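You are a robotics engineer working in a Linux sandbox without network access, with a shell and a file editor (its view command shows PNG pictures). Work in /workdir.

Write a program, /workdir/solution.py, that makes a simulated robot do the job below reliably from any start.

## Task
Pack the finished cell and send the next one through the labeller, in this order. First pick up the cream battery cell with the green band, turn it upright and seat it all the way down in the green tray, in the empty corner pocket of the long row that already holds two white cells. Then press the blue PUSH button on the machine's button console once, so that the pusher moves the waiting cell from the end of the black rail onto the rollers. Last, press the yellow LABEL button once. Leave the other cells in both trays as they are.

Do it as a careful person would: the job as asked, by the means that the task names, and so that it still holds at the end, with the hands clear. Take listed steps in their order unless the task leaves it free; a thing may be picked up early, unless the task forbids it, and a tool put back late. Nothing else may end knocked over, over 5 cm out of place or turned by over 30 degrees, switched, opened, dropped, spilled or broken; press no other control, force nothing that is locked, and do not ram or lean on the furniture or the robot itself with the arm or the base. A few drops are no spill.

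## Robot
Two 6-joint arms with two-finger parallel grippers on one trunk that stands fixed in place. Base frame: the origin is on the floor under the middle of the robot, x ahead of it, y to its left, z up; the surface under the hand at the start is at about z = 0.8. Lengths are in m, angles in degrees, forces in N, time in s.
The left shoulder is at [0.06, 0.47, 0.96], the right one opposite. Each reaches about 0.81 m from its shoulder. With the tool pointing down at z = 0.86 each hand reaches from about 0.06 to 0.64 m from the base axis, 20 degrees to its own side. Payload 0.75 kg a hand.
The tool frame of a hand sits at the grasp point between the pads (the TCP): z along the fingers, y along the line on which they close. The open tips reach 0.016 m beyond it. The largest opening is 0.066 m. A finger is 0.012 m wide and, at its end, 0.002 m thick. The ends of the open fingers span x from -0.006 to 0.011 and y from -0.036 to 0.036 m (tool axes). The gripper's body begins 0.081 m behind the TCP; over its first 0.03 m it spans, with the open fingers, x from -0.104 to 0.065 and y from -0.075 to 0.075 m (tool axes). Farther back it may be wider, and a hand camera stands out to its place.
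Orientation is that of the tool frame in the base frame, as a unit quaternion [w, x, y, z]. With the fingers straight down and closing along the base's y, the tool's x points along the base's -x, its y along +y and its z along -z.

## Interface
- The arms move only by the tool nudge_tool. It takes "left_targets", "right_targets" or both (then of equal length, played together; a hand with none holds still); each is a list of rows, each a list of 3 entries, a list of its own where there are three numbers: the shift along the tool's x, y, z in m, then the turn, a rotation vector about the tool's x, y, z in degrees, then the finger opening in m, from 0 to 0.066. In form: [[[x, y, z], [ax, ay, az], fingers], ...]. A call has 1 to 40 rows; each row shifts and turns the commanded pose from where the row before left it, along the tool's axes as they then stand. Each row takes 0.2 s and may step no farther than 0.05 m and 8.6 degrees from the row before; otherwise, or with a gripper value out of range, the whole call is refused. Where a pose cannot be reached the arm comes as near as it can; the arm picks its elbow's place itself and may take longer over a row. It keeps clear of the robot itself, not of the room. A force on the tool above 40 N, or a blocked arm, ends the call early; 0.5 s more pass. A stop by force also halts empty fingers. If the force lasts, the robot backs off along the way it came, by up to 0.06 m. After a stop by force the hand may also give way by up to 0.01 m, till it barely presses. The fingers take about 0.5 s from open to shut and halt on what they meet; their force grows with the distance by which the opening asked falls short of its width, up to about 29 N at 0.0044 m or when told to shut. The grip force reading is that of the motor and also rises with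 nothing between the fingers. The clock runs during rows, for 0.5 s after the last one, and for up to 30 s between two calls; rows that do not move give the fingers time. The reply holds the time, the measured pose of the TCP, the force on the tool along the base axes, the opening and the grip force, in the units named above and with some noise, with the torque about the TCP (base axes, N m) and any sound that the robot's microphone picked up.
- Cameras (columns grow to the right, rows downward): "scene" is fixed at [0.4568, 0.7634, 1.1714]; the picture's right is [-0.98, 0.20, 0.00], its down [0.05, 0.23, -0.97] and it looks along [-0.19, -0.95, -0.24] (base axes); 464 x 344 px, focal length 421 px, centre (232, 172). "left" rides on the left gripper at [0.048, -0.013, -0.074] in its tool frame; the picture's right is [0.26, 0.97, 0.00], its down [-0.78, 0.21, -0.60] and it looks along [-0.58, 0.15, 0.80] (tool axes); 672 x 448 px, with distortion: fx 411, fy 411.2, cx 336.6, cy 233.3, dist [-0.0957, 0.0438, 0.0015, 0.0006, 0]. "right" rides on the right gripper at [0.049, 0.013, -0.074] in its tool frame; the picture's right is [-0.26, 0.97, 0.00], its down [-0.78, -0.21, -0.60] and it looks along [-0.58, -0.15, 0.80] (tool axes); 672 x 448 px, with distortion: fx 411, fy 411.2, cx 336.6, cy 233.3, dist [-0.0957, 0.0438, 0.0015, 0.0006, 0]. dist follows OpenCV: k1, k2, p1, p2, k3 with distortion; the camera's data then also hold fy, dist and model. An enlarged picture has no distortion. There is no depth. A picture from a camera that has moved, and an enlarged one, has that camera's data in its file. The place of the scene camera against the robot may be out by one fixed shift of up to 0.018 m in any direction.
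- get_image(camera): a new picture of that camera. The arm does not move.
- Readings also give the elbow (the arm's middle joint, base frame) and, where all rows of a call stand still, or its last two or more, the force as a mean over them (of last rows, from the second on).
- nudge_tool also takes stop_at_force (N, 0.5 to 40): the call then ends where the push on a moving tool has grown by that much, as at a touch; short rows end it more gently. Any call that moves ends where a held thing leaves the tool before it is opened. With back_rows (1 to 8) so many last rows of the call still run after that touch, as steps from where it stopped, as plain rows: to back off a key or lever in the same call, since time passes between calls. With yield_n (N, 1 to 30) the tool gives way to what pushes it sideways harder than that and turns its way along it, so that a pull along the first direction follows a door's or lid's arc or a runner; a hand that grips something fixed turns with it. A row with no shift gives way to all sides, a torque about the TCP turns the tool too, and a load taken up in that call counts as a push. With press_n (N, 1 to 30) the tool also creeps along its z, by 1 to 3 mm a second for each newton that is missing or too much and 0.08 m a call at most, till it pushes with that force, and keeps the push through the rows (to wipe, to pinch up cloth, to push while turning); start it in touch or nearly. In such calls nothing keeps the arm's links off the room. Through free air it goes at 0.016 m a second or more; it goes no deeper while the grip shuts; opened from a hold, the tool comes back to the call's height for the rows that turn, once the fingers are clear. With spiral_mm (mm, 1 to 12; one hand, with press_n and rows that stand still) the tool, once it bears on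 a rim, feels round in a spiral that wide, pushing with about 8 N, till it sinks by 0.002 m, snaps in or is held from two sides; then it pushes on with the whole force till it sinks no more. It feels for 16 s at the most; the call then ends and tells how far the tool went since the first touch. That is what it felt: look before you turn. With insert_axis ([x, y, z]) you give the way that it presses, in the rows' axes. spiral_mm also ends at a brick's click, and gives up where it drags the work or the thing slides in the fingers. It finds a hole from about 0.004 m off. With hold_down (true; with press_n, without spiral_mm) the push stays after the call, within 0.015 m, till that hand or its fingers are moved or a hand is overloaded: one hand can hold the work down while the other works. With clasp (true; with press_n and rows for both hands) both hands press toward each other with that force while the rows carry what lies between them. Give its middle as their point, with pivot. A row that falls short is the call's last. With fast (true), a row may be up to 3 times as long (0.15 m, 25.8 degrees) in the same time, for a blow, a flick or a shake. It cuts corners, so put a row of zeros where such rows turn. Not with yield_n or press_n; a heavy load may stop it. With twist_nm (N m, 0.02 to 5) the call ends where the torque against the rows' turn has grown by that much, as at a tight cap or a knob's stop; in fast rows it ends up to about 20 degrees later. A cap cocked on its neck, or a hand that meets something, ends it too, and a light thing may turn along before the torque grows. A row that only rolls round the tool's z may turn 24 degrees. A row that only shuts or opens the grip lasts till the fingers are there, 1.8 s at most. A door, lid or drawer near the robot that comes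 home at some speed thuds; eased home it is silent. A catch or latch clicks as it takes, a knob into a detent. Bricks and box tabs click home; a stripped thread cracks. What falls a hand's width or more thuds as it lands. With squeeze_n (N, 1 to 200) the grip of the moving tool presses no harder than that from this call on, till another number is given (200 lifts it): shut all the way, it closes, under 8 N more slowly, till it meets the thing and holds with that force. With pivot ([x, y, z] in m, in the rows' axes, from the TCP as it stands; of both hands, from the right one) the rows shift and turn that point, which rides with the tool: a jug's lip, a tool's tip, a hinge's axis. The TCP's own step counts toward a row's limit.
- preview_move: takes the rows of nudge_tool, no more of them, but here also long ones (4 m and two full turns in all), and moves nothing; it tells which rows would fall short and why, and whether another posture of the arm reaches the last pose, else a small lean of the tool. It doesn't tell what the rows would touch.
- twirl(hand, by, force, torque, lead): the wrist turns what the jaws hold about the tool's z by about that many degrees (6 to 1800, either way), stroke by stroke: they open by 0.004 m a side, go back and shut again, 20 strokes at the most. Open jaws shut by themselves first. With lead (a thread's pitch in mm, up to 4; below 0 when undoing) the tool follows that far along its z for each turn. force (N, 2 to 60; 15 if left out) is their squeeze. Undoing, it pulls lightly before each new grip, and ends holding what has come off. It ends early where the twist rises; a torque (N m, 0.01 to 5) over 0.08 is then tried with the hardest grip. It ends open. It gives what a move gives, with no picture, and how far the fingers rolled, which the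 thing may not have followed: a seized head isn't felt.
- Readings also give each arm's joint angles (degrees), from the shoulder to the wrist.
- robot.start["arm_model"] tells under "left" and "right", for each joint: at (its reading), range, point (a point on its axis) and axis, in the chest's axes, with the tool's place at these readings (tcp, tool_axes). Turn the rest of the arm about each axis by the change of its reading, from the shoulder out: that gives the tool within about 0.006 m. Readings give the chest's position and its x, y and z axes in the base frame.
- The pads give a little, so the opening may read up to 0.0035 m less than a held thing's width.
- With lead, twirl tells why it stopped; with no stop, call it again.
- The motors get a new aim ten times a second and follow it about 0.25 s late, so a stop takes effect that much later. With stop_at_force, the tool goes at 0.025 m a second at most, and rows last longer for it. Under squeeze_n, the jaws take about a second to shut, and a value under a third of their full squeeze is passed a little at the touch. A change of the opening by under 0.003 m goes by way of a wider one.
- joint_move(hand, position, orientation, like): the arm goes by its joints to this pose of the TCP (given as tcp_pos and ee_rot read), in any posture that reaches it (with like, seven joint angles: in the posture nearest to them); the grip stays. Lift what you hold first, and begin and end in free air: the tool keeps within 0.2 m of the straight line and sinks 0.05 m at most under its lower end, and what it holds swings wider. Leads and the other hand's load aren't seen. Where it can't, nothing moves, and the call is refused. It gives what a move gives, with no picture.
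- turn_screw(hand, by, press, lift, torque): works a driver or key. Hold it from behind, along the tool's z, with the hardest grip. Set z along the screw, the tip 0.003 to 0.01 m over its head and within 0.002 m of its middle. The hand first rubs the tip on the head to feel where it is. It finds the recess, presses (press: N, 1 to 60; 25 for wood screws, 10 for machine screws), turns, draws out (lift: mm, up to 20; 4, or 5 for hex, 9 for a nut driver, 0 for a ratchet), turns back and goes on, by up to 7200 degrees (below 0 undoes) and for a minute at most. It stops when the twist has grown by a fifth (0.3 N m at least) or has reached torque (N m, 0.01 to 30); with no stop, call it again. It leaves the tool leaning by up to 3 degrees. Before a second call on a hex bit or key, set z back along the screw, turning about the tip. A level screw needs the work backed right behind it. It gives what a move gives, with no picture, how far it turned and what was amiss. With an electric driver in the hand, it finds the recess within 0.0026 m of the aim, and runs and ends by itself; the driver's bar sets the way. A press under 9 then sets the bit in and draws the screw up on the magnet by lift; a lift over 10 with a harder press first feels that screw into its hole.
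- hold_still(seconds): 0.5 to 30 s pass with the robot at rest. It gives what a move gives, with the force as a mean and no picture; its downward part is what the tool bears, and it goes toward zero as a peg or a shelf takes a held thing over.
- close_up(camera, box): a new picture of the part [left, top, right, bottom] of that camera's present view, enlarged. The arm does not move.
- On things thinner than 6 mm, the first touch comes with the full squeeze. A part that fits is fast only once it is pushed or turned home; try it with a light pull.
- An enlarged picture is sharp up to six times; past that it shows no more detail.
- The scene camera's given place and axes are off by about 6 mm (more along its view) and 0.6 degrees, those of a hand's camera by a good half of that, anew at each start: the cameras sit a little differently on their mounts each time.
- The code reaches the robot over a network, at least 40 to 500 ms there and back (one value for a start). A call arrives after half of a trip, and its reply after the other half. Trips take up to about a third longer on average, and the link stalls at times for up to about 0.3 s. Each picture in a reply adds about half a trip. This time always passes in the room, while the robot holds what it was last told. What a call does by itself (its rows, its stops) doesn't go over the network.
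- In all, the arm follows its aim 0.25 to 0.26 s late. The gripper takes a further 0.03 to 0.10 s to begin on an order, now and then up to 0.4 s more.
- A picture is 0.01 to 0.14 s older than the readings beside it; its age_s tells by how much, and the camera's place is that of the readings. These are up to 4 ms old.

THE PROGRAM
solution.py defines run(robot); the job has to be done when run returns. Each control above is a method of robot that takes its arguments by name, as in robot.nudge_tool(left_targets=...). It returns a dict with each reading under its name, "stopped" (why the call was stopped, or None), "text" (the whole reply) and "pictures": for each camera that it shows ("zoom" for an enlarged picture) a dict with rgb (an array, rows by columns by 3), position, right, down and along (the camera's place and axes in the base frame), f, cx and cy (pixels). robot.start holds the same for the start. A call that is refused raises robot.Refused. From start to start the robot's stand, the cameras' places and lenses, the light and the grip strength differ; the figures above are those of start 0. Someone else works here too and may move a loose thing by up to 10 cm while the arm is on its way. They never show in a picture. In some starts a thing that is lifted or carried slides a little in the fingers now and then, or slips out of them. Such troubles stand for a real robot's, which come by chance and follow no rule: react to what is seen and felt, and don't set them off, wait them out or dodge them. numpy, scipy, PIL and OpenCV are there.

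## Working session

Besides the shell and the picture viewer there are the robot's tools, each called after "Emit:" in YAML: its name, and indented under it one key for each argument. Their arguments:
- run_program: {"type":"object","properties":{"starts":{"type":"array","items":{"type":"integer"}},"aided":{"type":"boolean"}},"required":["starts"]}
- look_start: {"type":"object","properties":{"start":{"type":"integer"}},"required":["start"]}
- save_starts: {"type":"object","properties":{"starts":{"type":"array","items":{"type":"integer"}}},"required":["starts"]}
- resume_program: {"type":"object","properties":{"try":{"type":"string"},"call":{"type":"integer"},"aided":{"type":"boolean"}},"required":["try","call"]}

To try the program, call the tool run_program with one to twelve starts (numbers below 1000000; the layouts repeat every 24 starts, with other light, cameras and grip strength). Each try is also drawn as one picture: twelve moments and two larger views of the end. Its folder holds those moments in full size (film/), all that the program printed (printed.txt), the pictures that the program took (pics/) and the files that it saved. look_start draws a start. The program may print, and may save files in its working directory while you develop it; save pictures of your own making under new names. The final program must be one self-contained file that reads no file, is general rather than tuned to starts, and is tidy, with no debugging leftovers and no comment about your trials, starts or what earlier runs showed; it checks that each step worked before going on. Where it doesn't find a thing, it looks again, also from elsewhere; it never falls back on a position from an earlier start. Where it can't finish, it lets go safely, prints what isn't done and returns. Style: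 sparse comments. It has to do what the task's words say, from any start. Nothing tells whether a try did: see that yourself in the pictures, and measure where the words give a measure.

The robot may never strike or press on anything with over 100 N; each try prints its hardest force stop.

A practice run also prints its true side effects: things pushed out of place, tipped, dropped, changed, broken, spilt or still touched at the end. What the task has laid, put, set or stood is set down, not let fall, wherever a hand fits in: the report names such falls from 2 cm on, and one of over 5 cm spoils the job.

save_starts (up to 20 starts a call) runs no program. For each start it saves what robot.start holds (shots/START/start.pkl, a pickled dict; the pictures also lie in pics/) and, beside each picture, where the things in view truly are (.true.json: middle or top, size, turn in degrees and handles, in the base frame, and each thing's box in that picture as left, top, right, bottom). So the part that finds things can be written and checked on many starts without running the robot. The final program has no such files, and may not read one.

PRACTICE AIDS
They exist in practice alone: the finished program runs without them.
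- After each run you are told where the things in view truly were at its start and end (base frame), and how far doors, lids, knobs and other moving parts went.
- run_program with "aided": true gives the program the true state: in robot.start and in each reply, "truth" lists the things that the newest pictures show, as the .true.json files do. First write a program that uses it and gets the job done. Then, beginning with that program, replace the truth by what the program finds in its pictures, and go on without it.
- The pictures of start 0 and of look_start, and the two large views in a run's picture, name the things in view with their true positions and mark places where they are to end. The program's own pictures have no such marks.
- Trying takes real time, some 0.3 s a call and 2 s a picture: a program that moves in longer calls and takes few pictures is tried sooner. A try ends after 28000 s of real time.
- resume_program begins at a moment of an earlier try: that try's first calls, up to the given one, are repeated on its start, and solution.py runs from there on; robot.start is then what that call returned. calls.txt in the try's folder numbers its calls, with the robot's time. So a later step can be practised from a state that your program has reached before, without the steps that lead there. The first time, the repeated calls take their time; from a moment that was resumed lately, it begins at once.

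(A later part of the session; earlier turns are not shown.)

```bash
cd /workdir && ls && wc -l src/* dev/* && cat build.sh && cat src/a_geom.py src/b_arm.py
```

```text
build.sh
dev
lst.py
mont.py
pics
runs
shots
solution.py
src
start0
    87 src/a_geom.py
   168 src/b_arm.py
    71 src/c_view.py
   138 src/d_tray.py
    88 src/e_calib.py
   158 src/f_cell.py
    34 src/g_console.py
    97 src/h_room.py
   108 src/i_plan.py
   327 src/j_job.py
    36 dev/base0.py
   318 dev/errdata.pkl
    24 dev/exp1.py
    38 dev/exp2.py
    56 dev/exp3.py
    20 dev/exp4.py
    15 dev/exp5.py
    34 dev/kin0.py
    32 dev/lib.py
     5 dev/run_main.py
    15 dev/spy.py
     5 dev/t_btn.py
    17 dev/t_cell.py
    34 dev/t_dims.py
    23 dev/t_err.py
    23 dev/t_err2.py
    65 dev/t_finger.py
    10 dev/t_fric.py
    18 dev/t_fric2.py
    15 dev/t_fric3.py
    22 dev/t_fric4.py
    14 dev/t_inhand.py
    15 dev/t_j.py
    14 dev/t_map.py
    13 dev/t_plan.py
    16 dev/t_track.py
    26 dev/t_tray.py
    39 dev/trace.py
  2238 total
#!/bin/bash
cat src/[a-z]_*.py "$@" > solution.py
python3 -c "import runpy; assert 'run' in runpy.run_path('solution.py')" && (python3 -m pyflakes solution.py 2>/dev/null; wc -l solution.py)
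"""Seat the labelled cell in the green tray, then press PUSH and LABEL."""
import functools
import itertools

import cv2
import numpy as np
from scipy import ndimage
from scipy.optimize import least_squares
from scipy.spatial.transform import Rotation

TABLE = 0.800
CELL_R, CELL_L = 0.0105, 0.070
TRAY_HALF, TRAY_TOP = np.array([0.041, 0.079]), 0.026
POCKET_R, POCKET_DEPTH = 0.012, 0.023
SEAT = TABLE + TRAY_TOP - POCKET_DEPTH
POCKETS = np.array([[x, y, 0.0] for x in (-0.019, 0.019) for y in (-0.057, -0.019, 0.019, 0.057)])
UP = np.array([0.0, 0.0, 1.0])


class Failed(Exception):
    pass


# ---------------------------------------------------------------- geometry

def unit(v):
    return v / np.linalg.norm(v, axis=-1, keepdims=True)


def ry(deg):
    c, s = np.cos(np.radians(deg)), np.sin(np.radians(deg))
    return np.array([[c, 0, s], [0, 1, 0], [-s, 0, c]])


def rz(deg):
    c, s = np.cos(np.radians(deg)), np.sin(np.radians(deg))
    return np.array([[c, -s, 0], [s, c, 0], [0, 0, 1]])


def frame(rot=np.eye(3), pos=(0, 0, 0)):
    T = np.eye(4)
    T[:3, :3], T[:3, 3] = rot, pos
    return T


def inv(T):
    return frame(T[:3, :3].T, -T[:3, :3].T @ T[:3, 3])


def apply(T, pts):
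    return np.asarray(pts) @ T[:3, :3].T + T[:3, 3]


def twist(v):
    return frame(cv2.Rodrigues(np.asarray(v[3:], float))[0], v[:3])


def rotvec(R):
    return Rotation.from_matrix(R[:3, :3]).as_rotvec()


def shifted(T, d):
    return frame(T[:3, :3], T[:3, 3] + d)


def heading(v):
    return np.degrees(np.arctan2(v[1], v[0]))


def angle(a, b):
    return np.degrees(np.arccos(np.clip(unit(a) @ unit(b), -1, 1)))


def ring(n):
    a = np.arange(n) * 2 * np.pi / n
    return np.c_[np.cos(a), np.sin(a), np.zeros(n)]


def lattice(low, high, step=0.02):
    counts = 1 + np.ceil(np.subtract(high, low) / step).astype(int)
    return np.array(list(itertools.product(*map(np.linspace, low, high, counts))))


def hand_rot(azimuth, tilt):
    """Fingers leaning from straight down toward the azimuth; the camera is above them if tilt < 0."""
    return rz(azimuth) @ ry(180 - tilt)


# ---------------------------------------------------------------- one arm

OPEN = 0.066
PARK = np.array([40.0, -25, 100, 0, 105, 40])


class Stopped(Exception):
    pass


def row_size(A, B):
    """The step between two poses, as a share of the longest row."""
    turn = np.degrees(np.arccos(min((np.trace(A[:3, :3].T @ B[:3, :3]) - 1) / 2, 1)))
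    return max(np.linalg.norm(B[:3, 3] - A[:3, 3]) / 0.05, turn / 8.6)


def refined(path, step):
    parts = [np.linspace(a, b, 2 + int(abs(b - a).max() / step))[:-1] for a, b in itertools.pairwise(path)]
    return np.vstack(parts + [path[-1]])


class Arm:
    """Joint-space control of one arm. `q` holds the true angles: the motors' plus the calibrated offsets."""

    def __init__(self, robot, side):
        self.robot, self.side, self.sign = robot, side, 1 if side == "right" else -1
        model = robot.start["arm_model"][side]
        points = np.array(model["point"])
        self.shoulder = points[1] + robot.start["chest position"]
        self.upper, self.fore, self.hand = np.linalg.norm(
            [points[3] - points[1], points[5] - points[3], model["tcp"] - points[5]], axis=1)
        upper = rz(-self.sign * model["at"][0]) @ (points[3] - points[1])
        self.crook = np.degrees(np.arctan2(upper[0], upper[2])) - model["at"][1]
        self.limits = np.delete(model["range"], 2, 0)
        self.offsets, self.mount_error = np.zeros(6), np.zeros(6)
        self.read(robot.start)
        self.aim, self.trim, self.grip = self.motors.copy(), np.zeros((2, 6)), OPEN
        self.given_mount = inv(self.fk(self.motors)) @ View(robot.start["pictures"][side]).pose

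    def fk(self, q):
        s = self.sign
        base = rz(s * q[0])
        fore = base @ ry(q[1] + q[2])
        R = fore @ rz(s * q[3]) @ ry(q[4]) @ rz(s * q[5])
        upper = base @ ry(q[1] + self.crook)
        return frame(R, self.shoulder + self.upper * upper[:, 2] + self.fore * fore[:, 2] + self.hand * R[:, 2])

    def ik(self, T):
        """The posture for a pose, elbow up and wrist bent forward; out of reach, that of the stretched arm."""
        w = T[:3, 3] - self.hand * T[:3, 2] - self.shoulder
        d, a, b = np.linalg.norm(w), self.upper, self.fore
        inner = np.degrees(np.arccos(np.clip([(a * a + d * d - b * b) / (2 * a * d),
                                              (b * b + d * d - a * a) / (2 * b * d)], -1, 1)))
        slope = np.degrees(np.arccos(w[2] / d))
        lift = slope - inner[0] - self.crook
        M = (rz(heading(w)) @ ry(slope + inner[1])).T @ T[:3, :3]
        s = self.sign
        return np.array([s * heading(w), lift, slope + inner[1] - lift, s * heading(M[:2, 2]), angle(M[:, 2], UP),
                         s * heading([-M[2, 0], M[2, 1]])])

    def slack(self, q):
        """Degrees left to the joint limits, to a stretched arm and to a straight or folded wrist."""
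        m = q - self.offsets
        return min((m - self.limits[:, 0]).min(), (self.limits[:, 1] - m).min(),
                   (m[2] - 24) / 2, m[4] - 10, 114 - m[4])

    @property
    def q(self):
        return self.motors + self.offsets

    @property
    def pose(self):
        return self.fk(self.q)

    @property
    def mount(self):
        return self.given_mount @ twist(self.mount_error)

    def read(self, reply):
        w, x, y, z = reply[self.side + "_ee_rot"]
        self.motors = self.ik(frame(Rotation.from_quat([x, y, z, w]).as_matrix(), reply[self.side + "_tcp_pos"]))
        self.width, self.reply = reply[self.side + "_grip_width"], reply

    def send(self, aims):
        """Play joint aims as rows."""
        rows, reached = [], []
        for a, b in zip([self.aim] + aims, aims):
            n = 1 + int(row_size(self.fk(a), self.fk(b)) / 0.8)
            for p, q in itertools.pairwise(np.linspace(a, b, n + 1)):
                step = inv(self.fk(p)) @ self.fk(q)
                rows.append([step[:3, 3].tolist(), np.degrees(rotvec(step)).tolist(), self.grip])
                reached.append(q)
        for i in range(0, len(rows), 40):
            self.read(self.robot.nudge_tool(**{self.side + "_targets": rows[i:i + 40]}))
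            self.aim = reached[i:i + 40][-1]
            if self.reply["stopped"] or abs(self.aim - self.motors).max() > 7:
                self.aim, self.trim = self.motors.copy(), np.zeros((2, 6))
                raise Stopped(self.reply["stopped"] or f"the {self.side} arm did not get there")

    def lead(self, q, way):
        """Degrees by which the aims must run ahead of joints that turn this way, against friction and weight."""
        reach = self.upper * ry(q[1] + self.crook)[0, 2] + self.fore * ry(q[1] + q[2])[0, 2]
        forth = np.array([0.12, 1.2 - 1.3 * reach, 0.4, 0.15, 0.15, 0.15])
        back = np.array([-0.12, 0.9 - 5.0 * reach, -0.45, -0.25, -0.25, -0.15])
        return np.where(way > 0, forth + self.trim[0], back + self.trim[1])

    def follow(self, path, speed=0.4, free=True):
        """Ease through true joint postures. In free air, learn from where the joints come to rest."""
        fine = refined([self.q] + list(path), 1.0) - self.offsets
        poses = [self.fk(q) for q in fine]
        size = np.cumsum([0] + [row_size(a, b) + 1e-6 for a, b in itertools.pairwise(poses)])
        n = 2 + int(1.2 * size[-1] / speed + min(3 * np.sqrt(size[-1] / speed), 5))
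        t = np.arange(n) + 0.5
        t = np.cumsum(np.sin(np.minimum(np.minimum(t, n - t) / 7, 1) * np.pi / 2))
        rows = np.array([np.interp(t / t[-1] * size[-1], size, fine[:, j]) for j in range(6)]).T
        aims, way, turned = [], np.zeros(6), fine[0]
        for i, q in enumerate(rows):
            ahead = rows[min(i + 1, n - 1)] - turned
            way = np.where(abs(ahead) > 0.03, np.sign(ahead), way)
            turned = np.where((q - turned) * way > 0, q, turned)
            aims.append(np.where(way == 0, self.aim, q + self.lead(q, way)))
        self.send(aims)
        if free:
            gain = 0.9 if size[-1] < 0.3 else 0.5
            self.trim += gain * np.clip(fine[-1] - self.motors, -0.6, 0.6) * [way > 0, way < 0]
            self.trim = np.clip(self.trim, -1.5, 1.5)

    def nudge(self, shift, point=(0, 0, 0), **how):
        """Shift a point of the tool a little, with the three big joints alone."""
        q = self.q
        goal = apply(self.pose, point) + shift
        for _ in range(3):
            here = apply(self.fk(q), point)
            J = np.array([apply(self.fk(q + d), point) - here for d in np.eye(6)[:3]]).T
            q = q + np.r_[np.linalg.solve(J, goal - here), 0, 0, 0]
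        self.follow([q], **how)

    def settle(self, goal, point=(0, 0, 0), within=0.001):
        for _ in range(8):
            miss = goal - apply(self.pose, point)
            if np.linalg.norm(miss * [1, 1, 0.5]) < within:
                break
            self.nudge(miss, point, speed=0.15)

    def line(self, goal, **how):
        """Move the tool along a straight line."""
        start = self.pose
        turn, shift = rotvec(inv(start) @ goal), goal[:3, 3] - start[:3, 3]
        shares = np.linspace(0, 1, 2 + int(3 * row_size(start, goal)))[1:]
        path = [self.ik(shifted(start @ twist(np.r_[0, 0, 0, turn * t]), shift * t)) for t in shares]
        if min(map(self.slack, path)) < min(self.slack(self.q), 0) - 3:
            raise Stopped(f"the {self.side} arm cannot reach that far")
        self.follow(path, **how)

    def set_grip(self, width):
        self.grip = width
        self.send([self.aim] * 4)

    def look(self):
        """A picture from the hand camera, with the calibrated pose."""
        view = View(self.robot.get_image(camera=self.side)["pictures"][self.side])
        view.motors = self.motors = self.ik(view.pose @ inv(self.given_mount))
        return self.placed(view)

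    def placed(self, view):
        view.pose = self.fk(view.motors + self.offsets) @ self.mount
        return view
```

```bash
cd /workdir && cat src/c_view.py src/d_tray.py src/e_calib.py
```

```text
# ---------------------------------------------------------------- pictures

class View:
    """A picture with its camera; `pose` maps camera to base frame."""

    def __init__(self, pic):
        rgb = cv2.GaussianBlur(np.asarray(pic["rgb"], np.float32), (0, 0), 0.8)
        few = rgb[::4, ::4].reshape(-1, 3)
        grey = few[(few.min(1) > 0.75 * few.max(1)) & (few.max(1) > 80) & (few.max(1) < 245)]
        self.rgb = rgb / np.median(grey / grey.mean(1, keepdims=True), 0) if len(grey) > 100 else rgb
        self.h, self.w = self.rgb.shape[:2]
        self.K = np.array([[pic["f"], 0, pic["cx"]], [0, pic.get("fy", pic["f"]), pic["cy"]], [0, 0, 1]], float)
        self.dist = np.array(pic.get("dist", np.zeros(5)), float)
        axes = Rotation.from_matrix(np.c_[pic["right"], pic["down"], pic["along"]]).as_matrix()
        self.pose = frame(axes, pic["position"])

    def pixels(self, pts):
        """Pixels of points given in the camera's frame."""
        z = np.maximum(pts[..., 2], 1e-3)
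        x, y = np.clip(pts[..., 0] / z, -3, 3), np.clip(pts[..., 1] / z, -3, 3)
        k1, k2, p1, p2 = self.dist[:4]
        r2 = x * x + y * y
        k = 1 + k1 * r2 + k2 * r2 * r2
        u = x * k + 2 * p1 * x * y + p2 * (r2 + 2 * x * x)
        v = y * k + 2 * p2 * x * y + p1 * (r2 + 2 * y * y)
        return np.stack([u * self.K[0, 0] + self.K[0, 2], v * self.K[1, 1] + self.K[1, 2]], -1)

    def project(self, pts):
        return self.pixels(apply(inv(self.pose), pts))

    def rays(self, px):
        xy = cv2.undistortPoints(np.asarray(px, float).reshape(-1, 1, 2), self.K, self.dist)[:, 0]
        return unit(np.c_[xy, np.ones(len(xy))])

    def on_plane(self, px, z):
        d = self.rays(px) @ self.pose[:3, :3].T
        return self.pose[:3, 3] + d * ((z - self.pose[2, 3]) / np.minimum(d[:, 2:], -1e-3))

    def outline(self, pts, along, out):
        """Pixels and outward normals of edge points that run along and face out as given (camera frame)."""
        px = self.pixels(pts)
        normal = unit((self.pixels(pts + 1e-4 * along) - px)[:, ::-1] * [1, -1] + 1e-12)
        return px, normal * np.sign((normal * (self.pixels(pts + 1e-4 * out) - px)).sum(1))[:, None]

    def inside(self, px, margin=2):
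        return (px >= margin).all(-1) & (px[..., 0] < self.w - margin) & (px[..., 1] < self.h - margin)


def sample(img, px):
    if img.ndim == 3:
        return np.stack([sample(img[..., c], px) for c in range(img.shape[2])], -1)
    return ndimage.map_coordinates(img, [px[..., 1], px[..., 0]], output=np.float32, order=1, mode="nearest")


def blobs(mask, least):
    """Pixel lists of the connected regions, largest first."""
    n, labels, stats, _ = cv2.connectedComponentsWithStats(mask.astype(np.uint8))
    order = sorted((i for i in range(1, n) if stats[i, 4] >= least), key=lambda i: -stats[i, 4])
    return [np.argwhere(labels == i)[:, ::-1].astype(float) for i in order[:12]]


def falling_edges(img, px, normal, reach):
    """Offset and size of the steepest fall of img along each normal."""
    t = np.arange(-reach - 1, reach + 1.01, 0.5)
    prof = sample(img, px[:, None] + normal[:, None] * t[:, None])
    fall = prof[:, :-4] - prof[:, 4:]
    k = np.clip((fall * (1 - 0.4 * (t[2:-2] / reach) ** 2)).argmax(1), 1, fall.shape[1] - 2)
    a, b, c = (fall[np.arange(len(k)), k + j] for j in (-1, 0, 1))
    return t[k + 2] + 0.5 * np.clip(0.5 * (a - c) / np.minimum(a - 2 * b + c, -1e-6), -1, 1), b


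# ---------------------------------------------------------------- the green tray

def tray_edges():
    """Points on the edges of the tray's top, each with the way off the top."""
    pts, out = [], []
    for c in POCKETS:
        pts.append(c + POCKET_R * ring(28))
        out.append(-ring(28))
    for axis, sign in itertools.product((0, 1), (-1, 1)):
        t = np.arange(-TRAY_HALF[1 - axis] + 0.004, TRAY_HALF[1 - axis] - 0.003, 0.003)
        side, way = np.zeros((len(t), 3)), np.zeros((len(t), 3))
        side[:, axis], side[:, 1 - axis], way[:, axis] = sign * TRAY_HALF[axis], t, sign
        pts.append(side)
        out.append(way)
    return np.vstack(pts), np.vstack(out)


def greenness(view):
    r, g, b = np.moveaxis(view.rgb, -1, 0)
    amount = g - (r + b) / 2
    return amount, (g - r > 0.22 * g + 4) & (g - b > 0.12 * g + 2) & (b > 0.75 * r)


def guess_trays(view):
    """Rough frames of the tray's top, from matching its plan to the picture seen from above."""
    amount, green = greenness(view)
    found = blobs(green, 300)
    if not found:
        return []
    level = np.percentile(amount[found[0][:, 1].astype(int), found[0][:, 0].astype(int)], 70)
    centre = np.median(view.on_plane(found[0][::5], TABLE + TRAY_TOP), 0)
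    step, n, m = 0.002, 85, 45
    gx, gy = np.meshgrid(np.arange(-n, n + 1) * step, np.arange(-n, n + 1) * step)
    tx, ty = (a[n - m:n + m + 1, n - m:n + m + 1] for a in (gx, gy))
    top = (abs(tx) < TRAY_HALF[0]) & (abs(ty) < TRAY_HALF[1])
    hole = np.min([np.hypot(tx - c[0], ty - c[1]) for c in POCKETS], 0) < POCKET_R
    plan = np.where(top, np.where(hole, -2.0, 1.0), -1.0).astype(np.float32)
    plan = plan[:, m - 28:m + 29].copy()
    face = np.clip((amount / level - 0.55) / 0.3, 0, 1) * green
    seen = (face - 0.35 * ((view.rgb.max(-1) > 90) | green) * (1 - face)).astype(np.float32)
    best = []
    for yaw, dz in itertools.product(range(-90, 90, 5), (-0.02, 0, 0.02)):
        mid = view.pose[:3, 3] + (centre - view.pose[:3, 3]) * (1 + dz / (centre[2] - view.pose[2, 3]))
        px = view.project(np.stack([gx, gy, 0 * gx], -1) @ rz(yaw).T + mid).astype(np.float32)
        score = cv2.matchTemplate(cv2.remap(seen, px, None, cv2.INTER_LINEAR), plan, cv2.TM_CCORR)
        _, peak, _, (i, j) = cv2.minMaxLoc(score)
        best.append((peak, frame(rz(yaw), mid + rz(yaw) @ [(i + 28 - n) * step, (j + m - n) * step, 0])))
    best.sort(key=lambda b: -b[0])
    return [T for _, T in best[:4]]


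def fit_tray(view, guess, doubt):
    """The tray's top in the camera's frame, and how many edge points bear it out. `doubt` is that of its level."""
    amount, green = greenness(view)
    pts, out = tray_edges()
    near_green = cv2.dilate(green.astype(np.float32), np.ones((3, 3)))
    start = T = inv(view.pose) @ guess
    level = np.percentile(amount[green], 70) if green.any() else np.inf
    for reach in (14, 8, 5, 3, 2):
        px, normal = view.outline(apply(T, pts), np.cross(UP, out) @ T[:3, :3].T, out @ T[:3, :3].T)
        offset, fall = falling_edges(amount, px, normal, reach)
        hit = px + normal * offset[:, None]
        ok = view.inside(hit, 4) & (fall > 0.07 * level) & (sample(amount, hit - 3 * normal) > 0.5 * level)
        rim = np.arange(len(pts)) < 28 * len(POCKETS)
        ok &= ~rim | (sample(near_green, hit + 3 * normal) > 0.5) | (sample(view.rgb[..., 1], hit + 3 * normal) < 60)
        if ok.sum() < 40:
            return None, 0

        def misfit(v):
            moved = T @ twist(v)
            err = ((view.pixels(apply(moved, pts[ok])) - hit[ok]) * normal[ok]).sum(1)
            drift = inv(start) @ moved
            return np.r_[err, drift[:3, 3] / [0.02, 0.02, doubt / 3], drift[[2, 2, 1], [0, 1, 0]] / [doubt, doubt, 0.06]]

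        fit = least_squares(misfit, np.zeros(6), loss="cauchy", f_scale=max(0.5, reach / 5),
                            x_scale=[0.001] * 3 + [0.01] * 3, max_nfev=15)
        T = T @ twist(fit.x)
    return T, int((abs(fit.fun[:-6]) < 1.0).sum())


def behind_cells(eye, pts, radius):
    """Which points of the tray's top a cell in each pocket would hide."""
    ray = ((eye - pts) * (CELL_L - POCKET_DEPTH) / eye[2])[:, None, :2]
    to = (POCKETS - pts[:, None])[..., :2]
    along = np.clip((to * ray).sum(-1) / (ray * ray + 1e-12).sum(-1), 0, 1)
    return np.linalg.norm(to - along[..., None] * ray, axis=-1) < radius


def stray_green(view, seen, filled):
    """The share of green at the tray that this place of it does not account for."""
    back, stray, total = inv(seen), 0, 0
    for blob in blobs(cv2.erode(greenness(view)[1].astype(np.uint8), np.ones((3, 3))), 100):
        ray = view.rays(blob[::7]) @ back[:3, :3].T
        ray /= np.maximum(-ray[:, 2:], 1e-3)
        pts = back[:3, 3] + ray * (back[2, 3] + np.linspace(0, TRAY_TOP, 9))[:, None, None]
        fits = (abs(pts[..., :2]) < TRAY_HALF + 0.002).all(-1).any(0)
        if fits.any():
            fits &= ~behind_cells(back[:3, 3], pts[0], CELL_R - 0.002)[:, filled].any(1)
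            stray, total = stray + (~fits).sum(), total + len(fits)
    return stray / total if total else 1.0


def find_tray(view, filled):
    """The tray's top in the camera's frame, or None."""
    fits = [fit_tray(view, guess, 0.06) for guess in guess_trays(view)]
    for seen, support in sorted(fits, key=lambda fit: -fit[1]):
        if support > 110 and min(stray_green(view, seen @ frame(rz(a)), filled) for a in (0, 180)) < 0.03:
            return seen
    return None


def confirm_tray(view, tray, filled):
    """The tray's top in the camera's frame if it is about where expected, be it half hidden; else None."""
    seen, support = fit_tray(view, tray, 0.003)
    return seen if support > 60 and stray_green(view, seen, filled) < 0.03 else None


def filled_pockets(sightings):
    """Which pockets hold cells, from what hides the tray's top in several views."""
    pts = lattice((*(0.003 - TRAY_HALF), 0), (*(TRAY_HALF - 0.003), 0), 0.003)
    choices = np.array(list(itertools.product((False, True), repeat=len(POCKETS))))
    misfit = 0
    for view, seen in sightings:
        px = view.pixels(apply(seen, pts))
        green = sample(greenness(view)[1].astype(np.float32), px) > 0.5
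        light = ~green & (sample(view.rgb.min(-1), px) > 75)
        hidden = behind_cells(inv(seen)[:3, 3], pts, CELL_R) @ choices.T
        misfit = misfit + np.where(hidden, green[:, None], light[:, None])[view.inside(px)].sum(0)
    return choices[misfit.argmin()]


def goal_pocket(filled):
    """The empty corner pocket of the long row that holds two cells, in the tray's frame."""
    ends = [POCKETS[row + k] for row in (0, 4) for k in (0, 3) if filled[row:row + 4].sum() == 2 and not filled[row + k]]
    if len(ends) != 1:
        raise Failed("no row of the green tray shows two cells and one empty corner pocket")
    return ends[0]

# ---------------------------------------------------------------- calibration

def finger_outline(width):
    """Points on the outline of both fingertips in the tool frame, with the way along the outline."""
    edges = np.array([[[12.3, 12.0, -4.0], [8.3, 2.9, 16.0]],
                      [[8.3, 0.4, 16.0], [-1.6, 0.4, 16.0]],
                      [[-1.6, 0.4, 16.0], [-12.1, 3.3, -14.0]]]) / 1000 + [0, width / 2, 0]
    t = np.linspace(0.15, 0.85, 8)[:, None]
    pts, ways = [], []
    for side in (-1, 1):
        for a, b in edges * [1, side, 1]:
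            pts.append(a + (b - a) * t)
            ways.append(np.tile(-side * unit(b - a), (len(t), 1)))
    return np.vstack(pts), np.vstack(ways)


def find_fingers(views, mount):
    """Edge pixels and normals of the open fingertips, which stay dark in all pictures of one hand."""
    view, img = views[0], np.max([v.rgb.mean(-1) for v in views], 0)
    pts, ways = finger_outline(OPEN)
    local = apply(inv(mount), pts)
    normal = unit((view.pixels(apply(inv(mount), pts + 1e-4 * ways)) - view.pixels(local))[:, ::-1] * [1, -1])
    grid = np.array(list(itertools.product(np.arange(-12, 12.1, 1.0) / 1000, repeat=3)))
    px = view.pixels(local + grid[:, None])
    light = np.minimum(img, 130)
    px = px[(sample(light, px + 3 * normal) - sample(light, px - 3 * normal)).sum(1).argmax()]
    offset, fall = falling_edges(-img, px, normal, 5)
    ok = fall > 25
    return (view, pts[ok], (px + normal * offset[:, None])[ok], normal[ok]) if ok.sum() > 28 else None


class Calibration:
    """Joint offsets and camera mounts that make all sightings of the tray and the fingertips agree."""

    SIGHT = np.r_[0.0007, 0.0007, 0.0009, np.radians([0.35, 0.35, 0.25])]
    PRIOR = np.r_[1.2, 1.0, 1.2, 2.5, 2.0, 2.5, [0.004] * 3, np.radians([0.3] * 3)]

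    def __init__(self, arms):
        self.arms, self.sightings, self.fingers = arms, [], {}
        self.places, self.cost = [], 0.0

    @property
    def tray(self):
        x, y, yaw = self.places[-1]
        return frame(rz(yaw), (x, y, TABLE + TRAY_TOP))

    def misfit(self, x, sightings):
        errors = {arm: x[12 * i:12 * i + 12] for i, arm in enumerate(self.arms)}
        mounts = {arm: arm.given_mount @ twist(e[6:]) for arm, e in errors.items()}
        places = x[12 * len(self.arms):].reshape(-1, 3)
        out = [e / self.PRIOR for e in errors.values()]
        for arm, motors, seen, k in sightings:
            place = frame(rz(places[k, 2]), (*places[k, :2], TABLE + TRAY_TOP))
            E = inv(place) @ arm.fk(motors + errors[arm][:6]) @ mounts[arm] @ seen
            out.append(np.r_[E[:3, 3], E[[2, 0, 1], [1, 2, 0]]] / self.SIGHT)
        for arm, (view, pts, hit, normal) in self.fingers.items():
            err = ((view.pixels(apply(inv(mounts[arm]), pts)) - hit) * normal).sum(1)
            out.append(np.arcsinh(err) / 2.5)
        return np.concatenate(out)

    def solve(self, sightings, places):
        x = np.concatenate([np.r_[a.offsets, a.mount_error] for a in self.arms] + list(places))
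        scale = np.r_[np.tile(self.PRIOR, len(self.arms)), np.tile([0.01, 0.01, 2], len(places))]
        return least_squares(self.misfit, x, args=(sightings,), x_scale=scale, max_nfev=8)

    def adopt(self, fit):
        for i, arm in enumerate(self.arms):
            arm.offsets, arm.mount_error = fit.x[12 * i:12 * i + 6], fit.x[12 * i + 6:12 * i + 12]
        self.places, self.cost = list(fit.x[12 * len(self.arms):].reshape(-1, 3)), fit.cost

    def add_fingers(self, arm, found):
        self.fingers[arm] = found
        self.adopt(self.solve(self.sightings, self.places))

    def add_tray(self, arm, view, seen):
        """Take in a sighting; one that does not fit the last place of the tray gives it a new place."""
        now = view.pose @ seen
        if self.places and now[:3, 0] @ self.tray[:3, 0] < 0:
            seen, now = seen @ frame(rz(180)), now @ frame(rz(180))
        sightings = self.sightings + [(arm, view.motors, seen, len(self.places) - 1)]
        fit = self.solve(sightings, self.places) if self.places else None
        if fit is None or fit.cost > self.cost + 25:
            sightings[-1] = (arm, view.motors, seen, len(self.places))
            fit = self.solve(sightings, self.places + [np.r_[now[:2, 3], heading(now[:, 0])]])
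        self.sightings = sightings
        self.adopt(fit)
        return seen
```

```bash
cd /workdir && cat src/f_cell.py src/g_console.py src/h_room.py
```

```text
# ---------------------------------------------------------------- the labelled cell
# A cell's frame has its origin in the middle of its foot and z toward the banded end.

LABEL_FOOT, BAND_LOW, BAND_HIGH = 0.004, 0.055, 0.062
LABEL_R, CAP_RING, CAP_HEIGHT = 0.0105, 0.0074, 0.070


def cell_frame(foot, axis, across=None):
    x = unit(np.cross(np.eye(3)[abs(axis).argmin()] if across is None else across, axis))
    return frame(np.c_[x, np.cross(axis, x), axis], foot)


def middle(cell):
    return apply(cell, [0, 0, CELL_L / 2])


def lowest(cell):
    return cell[2, 3] + min(CELL_L * cell[2, 2], 0) - CELL_R * np.linalg.norm(cell[:2, 2])


def cell_colours(view):
    """Per pixel: how yellow it is, how much like the green band, and how bright."""
    if not hasattr(view, "cell_colours"):
        r, g, b = np.moveaxis(view.rgb, -1, 0)
        yellow = (np.minimum(r, g) - b) / (view.rgb.max(-1) + 20)
        band = np.clip((yellow - 0.2) / 0.12, 0, 1) * np.clip(((g - r) / (g + 20) + 0.03) / 0.05, 0, 1)
        view.cell_colours = np.clip(yellow, 0, 0.45), band, np.log(view.rgb.mean(-1) + 15)
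    return view.cell_colours


def facing(foot, axis):
    """For cells in the camera's frame: the side toward the camera, the way across it, and the angle to the limb."""
    eye = (foot * axis).sum(-1, keepdims=True) * axis - foot
    reach = np.linalg.norm(eye, axis=-1, keepdims=True) + 1e-9
    return eye / reach, np.cross(axis, eye / reach), np.arccos(np.minimum(CELL_R / reach, 1))


def cell_scores(view, foot, axis):
    """How well the colours fit each of many cell poses (camera frame); a good fit is above 1."""
    yellow, band, bright = cell_colours(view)
    front, across, limb = facing(foot, axis)

    def at(img, heights, turns, radius=CELL_R):
        h, t = (a.ravel() for a in np.meshgrid(heights, turns))
        a = (t * limb if radius >= CELL_R else t * np.ones_like(limb))[..., None]
        pts = foot[:, None] + h[:, None] * axis[:, None] + radius * (np.cos(a) * front[:, None] + np.sin(a) * across[:, None])
        return sample(img, view.pixels(pts)).mean(1)

    cream = np.minimum(yellow / 0.14, 1) * (1 - band)
    label = np.linspace(LABEL_FOOT + 0.004, BAND_LOW - 0.004, 5)
    spread, circle = np.linspace(-0.7, 0.7, 5), np.arange(8) * np.pi / 4
    score = at(band, [BAND_LOW + 0.002, BAND_HIGH - 0.002], spread) + at(cream, label, spread)
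    score -= at(cream + band, label, [-1, 1], CELL_R + 0.003) + 0.5 * at(cream + band, [-0.004, CELL_L - 0.003], spread)
    cap = at(bright, [CELL_L], circle, 0.009) - at(bright, [CELL_L], circle, 0.006)
    return score + 0.5 * np.clip(cap, 0, 1) * (((foot + CELL_L * axis) * axis).sum(1) < 0)


def cell_edges(cell):
    """Visible edges of a cell (camera frame): points, tangents, ways out, and which of them ring the terminal."""
    foot, axis = cell[:3, 3], cell[:3, 2]
    front, across, limb = facing(foot, axis)
    radial = lambda a: np.cos(a)[:, None] * front + np.sin(a)[:, None] * across
    h = np.tile(np.linspace(LABEL_FOOT + 0.002, BAND_HIGH - 0.001, 20), 2)[:, None]
    side, arc, rim = radial(np.repeat([-1, 1], 20) * limb), radial(np.linspace(-0.8, 0.8, 12) * limb), radial(np.arange(32) * np.pi / 16)
    parts = [(foot + h * axis + LABEL_R * side, side * 0 + axis, side)]
    for height, way in ((LABEL_FOOT, -1), (BAND_LOW, -1), (BAND_HIGH, 1)):
        parts.append((foot + height * axis + LABEL_R * arc, np.cross(axis, arc), arc * 0 + way * axis))
    parts.append((foot + CAP_HEIGHT * axis + CAP_RING * rim, np.cross(axis, rim), rim))
    pts, along, out = (np.vstack(p) for p in zip(*parts))
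    return pts, along, out, np.arange(len(pts)) >= len(pts) - len(rim)


def fit_cell(view, cell, prior):
    """Refine a cell's pose (camera frame) on its edges, with the residuals of `prior`; and the share that fits."""
    yellow, _, bright = cell_colours(view)
    scale = view.K[0, 0] / np.linalg.norm(middle(cell))
    pivot = frame(pos=(0, 0, CELL_L / 2))
    for reach in np.maximum(np.array([0.003, 0.002, 0.001, 0.0007]) * scale, (3, 3, 2, 2)):
        pts, along, out, cap = cell_edges(cell)
        px, normal = view.outline(pts, along, out)
        offset, fall = np.where(cap, falling_edges(-0.15 * bright, px, normal, reach), falling_edges(yellow, px, normal, reach))
        hit = px + normal * offset[:, None]
        shown = view.inside(px, 3) & (~cap | (unit(pts[-1]) @ cell[:3, 2] < -0.35))
        ok = shown & (fall > 0.02)
        if ok.sum() < 20:
            return cell, 0.0
        weight = np.clip(fall[ok] / 0.06, 0, 1)

        def moved(v):
            return cell @ pivot @ twist(np.r_[v, 0]) @ inv(pivot)

        def misfit(v):
            T = moved(v)
            err = ((view.pixels(cell_edges(T)[0][ok]) - hit[ok]) * normal[ok]).sum(1)
            return np.r_[weight * np.arcsinh(err), prior(T)]

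        fit = least_squares(misfit, np.zeros(5), loss="soft_l1", x_scale=[0.001] * 3 + [0.02] * 2, max_nfev=12)
        cell = moved(fit.x)
    return cell, (abs(fit.fun[:ok.sum()]) < weight * 1.2).sum() / max(shown.sum(), 60)


def best_cell(view, foot, axis, prior):
    """The best of many guesses (camera frame), refined, and its merit; None if it is no likeness."""
    scores = cell_scores(view, foot, axis)
    k = scores.argmax()
    if scores[k] < 0.6:
        return None, 0
    cell, share = fit_cell(view, cell_frame(foot[k], axis[k]), prior)
    score = cell_scores(view, cell[None, :3, 3], cell[None, :3, 2])[0]
    return (cell, share + score - 0.1 * np.sum(np.square(prior(cell)))) if share > 0.4 and score > 0.7 else (None, 0)


def find_held_cell(view, mount):
    """The cell between the fingers, in the tool frame, or None."""
    lean, slide, depth = (a.ravel()[:, None] for a in np.meshgrid(
        np.radians(np.arange(-30, 150, 3)), np.arange(0.002, 0.056, 0.002), np.arange(-0.004, 0.019, 0.002)))
    axis = np.hstack([np.sin(lean), 0 * lean, -np.cos(lean)])
    foot = [0.003, 0, 0] + depth * np.hstack([np.cos(lean), 0 * lean, np.sin(lean)]) - (CELL_L - slide) * axis

    def prior(T):
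        held = mount @ T
        return [apply(held, [0, 0, 0.05])[1] / 0.001, held[1, 2] / 0.03]

    cell, _ = best_cell(view, apply(inv(mount), foot), axis @ mount[:3, :3], prior)
    return None if cell is None else cell_frame(apply(mount, cell[:3, 3]), mount[:3, :3] @ cell[:3, 2], (0, 1, 0))


def supports(tray, spot, standing):
    """Heights on which a cell could rest if its band is above this spot."""
    local = apply(inv(tray), spot)
    outside = (abs(local[:2]) - TRAY_HALF).max()
    in_pocket = standing and np.linalg.norm((POCKETS - local)[:, :2], axis=1).min() < 0.012
    return [TABLE] * int(outside > 0) + [TABLE + TRAY_TOP] * int(outside < 0.025) + [SEAT] * int(in_pocket)


def find_resting_cell(view, tray):
    """The cell lying or standing on the table or the tray, in the base frame, or None."""
    _, band, _ = cell_colours(view)
    found, back, mid = [], inv(view.pose), (BAND_LOW + BAND_HIGH) / 2
    for spot, floor, standing in itertools.product(blobs(band > 0.5, 25)[:4], (TABLE, SEAT, TABLE + TRAY_TOP), (False, True)):
        z = floor + (mid if standing else CELL_R)
        centre = np.median(view.on_plane(spot, z + (0 if standing else 0.6 * CELL_R)), 0)
        if np.linalg.norm(centre[:2] - view.pose[:2, 3]) > 0.5 or floor not in supports(tray, centre, standing):
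            continue
        spots = lattice((-0.012, -0.012, 0), (0.012, 0.012, 0), 0.002) + [*centre[:2], z]
        ways = UP[None] if standing else ring(72)
        axis = np.repeat(ways, len(spots), 0)
        foot = np.tile(spots, (len(ways), 1)) - mid * axis

        def prior(T):
            W = view.pose @ T
            return np.r_[(apply(W, [0, 0, mid])[2] - z) / 0.0015, (W[:2, 2] if standing else W[2:3, 2]) / 0.015]

        cell, merit = best_cell(view, apply(back, foot), axis @ back[:3, :3].T, prior)
        if cell is not None:
            found.append((merit, view.pose @ cell))
    return max(found, key=lambda f: f[0])[1] if found else None


# ---------------------------------------------------------------- the button console
# Its frame lies on top of the blue button, with x toward the display and the yellow button at -y.

BUTTON_TOP, BUTTON_PITCH, BUTTON_TRAVEL = 0.061, 0.040, 0.003
CONSOLE_AND_MACHINE = [((-0.038, -0.21, -1), (0.085, 0.07, -0.008)),  # the console
                       ((-0.02, -0.2, -1), (0.085, -0.145, 0.027)),  # its emergency stop and main switch
                       ((-0.022, 0.095, -1), (0.085, 0.27, 0.014)),  # the infeed tray
                       ((-0.04, 0.27, -1), (1, 1, 0.05)),  # the bench beyond that
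                       ((-0.032, -0.33, -1), (0.2, -0.232, 0.22)),  # the near post with its beam
                       ((-0.04, -1, -1), (1, -0.33, 0.05)),  # the bench beyond that
                       ((0.13, -1, -1), (1, 1, 0.26))]  # the machine


def find_buttons(view):
    """The middles of the blue and the yellow button's tops, or None. The green one must follow in the row."""
    r, g, b = np.moveaxis(view.rgb, -1, 0)
    masks = ((b > 1.5 * r + 15) & (b > 1.15 * g + 5),
             (r > 1.7 * b + 25) & (g > 1.3 * b + 15) & (r > 0.97 * g) & (g > 0.55 * r),
             (g > 1.5 * r + 15) & (g > 1.2 * b + 5))
    spots = []
    for mask in masks:
        spots.append([])
        for blob in blobs(mask, 30):
            pts = view.on_plane(blob, TABLE + BUTTON_TOP - 0.002)
            outline = cv2.convexHull(pts[:, :2].astype(np.float32))
            centre, sides, _ = cv2.minAreaRect(outline)
            if view.inside(blob).all() and 0.013 < min(sides) < 0.024 and max(sides) < 0.032:
                spots[-1].append(np.r_[centre, TABLE + BUTTON_TOP])
    rows = [(abs(np.linalg.norm(yellow - blue) - BUTTON_PITCH) + np.linalg.norm(green + blue - 2 * yellow), blue, yellow)
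            for blue, yellow, green in itertools.product(*spots)]
    misfit, blue, yellow = min(rows, key=lambda row: row[0], default=(1, None, None))
    return (blue, yellow) if misfit < 0.01 else None


# ---------------------------------------------------------------- keeping clear

HAND_BODY = np.vstack([lattice((-0.03, -0.075, -0.111), (0.03, 0.075, -0.081)),
                       lattice((0.03, -0.035, -0.115), (0.065, 0.035, -0.078)),
                       lattice((-0.105, -0.023, -0.14), (-0.03, 0.023, -0.094))])
LINK_RADIUS = 0.04


@functools.cache
def finger_points(width):
    return np.array([(x, side * y, 0.016 - back) for back in np.linspace(0, 0.096, 9) for side in (-1, 1)
                     for x in (max(-0.0016 - 0.35 * back, -0.022), min(0.0083 + 0.2 * back, 0.022))
                     for y in (width / 2, width / 2 + 0.003 + 0.42 * back)])


class Room:
    """Boxes that stand for what the arms have to keep clear of."""

    def __init__(self, tray, filled, console):
        self.boxes = []
        self.add(np.eye(4), (-1, -1, 0), (0.19, 1, TABLE + 0.035))
        self.add(np.eye(4), (-0.08, -0.08, 0), (0.08, 0.08, 2))
        if tray is None or console is None:
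            self.add(np.eye(4), (0, -1, 0), (1, 1, TABLE + 0.09))
            self.add(np.eye(4), (0.48, -1, 0), (1, 1, TABLE + 0.28))
            return
        self.add(tray, (*-TRAY_HALF, -1), (*TRAY_HALF, 0))
        for pocket in POCKETS[filled]:
            self.add(tray, pocket - [CELL_R, CELL_R, 1], pocket + [CELL_R, CELL_R, CELL_L - POCKET_DEPTH])
        for low, high in CONSOLE_AND_MACHINE:
            self.add(console, low, high)

    def add(self, place, low, high):
        self.boxes.append((inv(place), (np.add(low, high)) / 2, np.subtract(high, low) / 2))

    def distance(self, pts):
        back, centre, half = (np.array(part) for part in zip(*self.boxes))
        beyond = abs(pts @ back[:, :3, :3].transpose(0, 2, 1) + (back[:, :3, 3] - centre)[:, None]) - half[:, None]
        return (np.linalg.norm(np.maximum(beyond, 0), axis=-1) + np.minimum(beyond.max(-1), 0)).min(0)

    def cell_clearance(self, cell):
        return self.distance(apply(cell, np.linspace(0.005, CELL_L - 0.005, 5)[:, None] * UP)).min() - CELL_R

    def clearance(self, arm, q, width, held=None):
        """The least distance of the hand, the forearm and a held cell from anything. Fingers may go near the table."""
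        T = arm.fk(q)
        wrist = T[:3, 3] - arm.hand * T[:3, 2]
        elbow = wrist - arm.fore * rz(arm.sign * q[0]) @ ry(q[1] + q[2])[:, 2]
        links = np.vstack([np.linspace(apply(T, [0, 0, -0.13]), wrist, 3), np.linspace(wrist, elbow, 8)])
        fingers, body = apply(T, finger_points(width)), apply(T, HAND_BODY)
        gaps = [self.distance(np.vstack([fingers, body])).min(), self.distance(links).min() - LINK_RADIUS,
                fingers[:, 2].min() - TABLE + 0.015, body[:, 2].min() - TABLE, links[:, 2].min() - TABLE - LINK_RADIUS]
        if held is not None:
            gaps += [self.cell_clearance(T @ held), lowest(T @ held) - TABLE]
        return min(gaps)

    def comfort(self, arm, poses, width):
        """Above 0 if the arm can take these poses; 1 with ample room, in its joints and around it."""
        postures = [arm.ik(T) for T in poses]
        slack = min(map(arm.slack, postures)) / 10
        return min(slack, 1, *((self.clearance(arm, q, width) - 0.005) / 0.015 for q in postures if slack > 0))

    def raised(self, arm, poses, margin, width, held=None):
        """Postures for a path, raised no more than it takes to keep the margin; None if that is out of reach."""
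        lifts = []
        for T in poses:
            lift = 0.0
            while (gap := self.clearance(arm, arm.ik(shifted(T, lift * UP)), width, held)) < margin:
                lift += max(margin - gap, 0.004)
                if lift > 0.2:
                    return None
            lifts.append(lift)
        lifts = ndimage.uniform_filter1d(ndimage.maximum_filter1d(lifts, 5), 3)
        path = [arm.ik(shifted(T, lift * UP)) for T, lift in zip(poses, lifts)]
        ends = [arm.ik(poses[0]), arm.ik(poses[-1])]
        smooth = abs(np.diff(path, axis=0)).max() < 40
        return path + ends[1:] if smooth and min(map(arm.slack, path)) > min(0, *map(arm.slack, ends)) - 2 else None

    def route(self, arm, start, goal, width):
        """Postures that lead an empty hand to the goal, or None."""
        poses = [arm.fk(q) for q in np.linspace(start, goal, 6 + int(abs(goal - start).max() / 5))]
        return self.raised(arm, poses, 0.03, width) or self.raised(arm, poses, 0.015, width)

    def carry(self, arm, start, goal, held):
        """Postures that take a held cell low over the table, turning it early where the arm's reach allows."""
        first, last, grip = arm.ik(start), arm.ik(goal), middle(held)
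        a, b = apply(start, grip), apply(goal, grip)
        t = np.linspace(0, 1, 12 + int(abs(last - first).max() / 5))
        for early in (0.4, 0.2, 0, -0.2, -0.4):
            turn, move = (np.clip((t - max(e, 0)) / (1 - abs(e)), 0, 1) for e in (-early, early))
            turns = [arm.fk(first + (last - first) * k)[:3, :3] for k in turn]
            poses = [frame(R, a + (b - a) * k - R @ grip) for R, k in zip(turns, move)]
            if path := self.raised(arm, poses, 0.013, 2 * CELL_R, held):
                return path
        return None
```

```bash
cd /workdir && cat src/i_plan.py
```

```text
# ---------------------------------------------------------------- planning
# `held` is the cell's frame in the tool frame, so that the tool's pose is the cell's times its inverse.

RELEASE = 0.044
TIP = np.array([0.0033, 0, 0.016])


def lying(centre, azimuth):
    """A cell on its side with its foot toward the azimuth."""
    return frame(rz(azimuth) @ ry(-90), centre) @ frame(pos=(0, 0, -CELL_L / 2))


def hold(lean, height=0.055, flip=0):
    """A grasp at this height of the cell, with the fingers leaning from square toward its foot."""
    tool = frame(hand_rot(0, lean) @ rz(flip), (CELL_L / 2 - height, 0, 0.009))
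    return inv(tool) @ lying((0, 0, 0), 0)


def as_resting(cell, azimuth):
    """The cell exactly level, or exactly upright and turned to the azimuth."""
    if cell[2, 2] > 0.7:
        return frame(rz(azimuth), middle(cell) - CELL_L / 2 * UP)
    return lying(middle(cell), heading(-cell[:, 2]))


def backed_off(T, share=1.0):
    return shifted(T, share * (0.03 * UP - 0.035 * T[:3, 2]))


def camera_at(arm, target, azimuth, tilt, distance):
    """The tool pose that shows the target just above the fingertips."""
    R, mount = hand_rot(azimuth, tilt), arm.mount
    return frame(R, target - R @ apply(mount, distance * unit(np.array([0, -0.18, 1]))))


def grasp_comfort(room, arm, cell, held, width=OPEN):
    grasp = cell @ inv(held)
    return room.comfort(arm, [grasp, backed_off(grasp)], width)


def best_seating(room, arm, held, tray, pocket):
    """How well the arm can seat the cell as held, and at which azimuth; facing the tray shows it best."""
    rim = apply(tray, pocket)
    inward = heading(rim - tray[:3, 3])
    options = [(grasp_comfort(room, arm, frame(rz(a), rim - POCKET_DEPTH * UP), held, RELEASE), a) for a in range(0, 360, 10)]
    return max(((c + 0.1 * (np.cos(np.radians(a - inward)) - 1), a) for c, a in options if c > 0), default=(-1, None))


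def seating_holds(room, arms, tray, pocket):
    """The arms and grasps that can seat the cell, each with its merit."""
    options = [(best_seating(room, arm, hold(lean), tray, pocket)[0] - 0.015 * abs(lean - 35), arm, hold(lean))
               for arm in arms for lean in (35, 29, 42, 50)]
    return [option for option in options if option[0] > -0.5]


def best_grasp(room, cell, holds):
    """The merit, arm, hold and azimuth of the best way to take the cell."""
    options = [(merit + comfort, arm, held, a) for merit, arm, held in holds
               for a in (range(0, 360, 15) if cell[2, 2] > 0.7 else [0])
               if (comfort := grasp_comfort(room, arm, as_resting(cell, a), held)) > 0.1]
    return max(options, key=lambda option: option[0], default=None)


def free_places(room, near):
    """Poses of the cell lying on free table, nearest first."""
    spots = lattice((0.29, -0.3, TABLE + CELL_R), (0.41, 0.35, TABLE + CELL_R), 0.04)
    for spot in sorted(spots, key=lambda p: np.linalg.norm(p - near)):
        for azimuth in range(0, 360, 30):
            if room.cell_clearance(lying(spot, azimuth)) > 0.03:
                yield lying(spot, azimuth)


def best_laying(room, arm, start, held, holds):
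    """Where to lay a held cell so that it can be taken afresh with one of these holds, and the way there."""
    fallback = None
    for cell in free_places(room, apply(start, middle(held))):
        for place in (cell, cell @ frame(rz(180))):
            if grasp_comfort(room, arm, place, held, RELEASE) < 0.4:
                continue
            after = best_grasp(room, cell, holds)
            merit = after[0] if after else -1
            if fallback is None or merit > fallback[0]:
                if path := room.carry(arm, start, shifted(place, 0.015 * UP) @ inv(held), held):
                    fallback = merit, place, path
            if fallback and (fallback[0] > 1.4 or not holds):
                return fallback
    return fallback


def pressing_pose(R, spot):
    """The tool pose that puts the lowest edge of the shut fingertips on the spot."""
    return frame(R, spot - R @ (TIP - [0.005 * np.clip(5 * R[2, 0], -1, 1), 0, 0]))


def best_pressing(room, arms, buttons):
    """The arm and the orientation that reach all these buttons with the least lean."""
    options = []
    for arm, azimuth, tilt in itertools.product(arms, range(-90, 91, 10), range(0, 51, 5)):
        R = hand_rot(azimuth, tilt)
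        down = room.comfort(arm, [pressing_pose(R, b + 0.008 * UP) for b in buttons], 0.0)
        if down > 0:
            above = room.comfort(arm, [backed_off(pressing_pose(R, b)) for b in buttons], OPEN)
            options.append((min(down, above) - 0.015 * tilt, arm, R))
    if not options:
        raise Failed("the buttons are out of reach")
    return max(options, key=lambda option: option[0])[1:]
```

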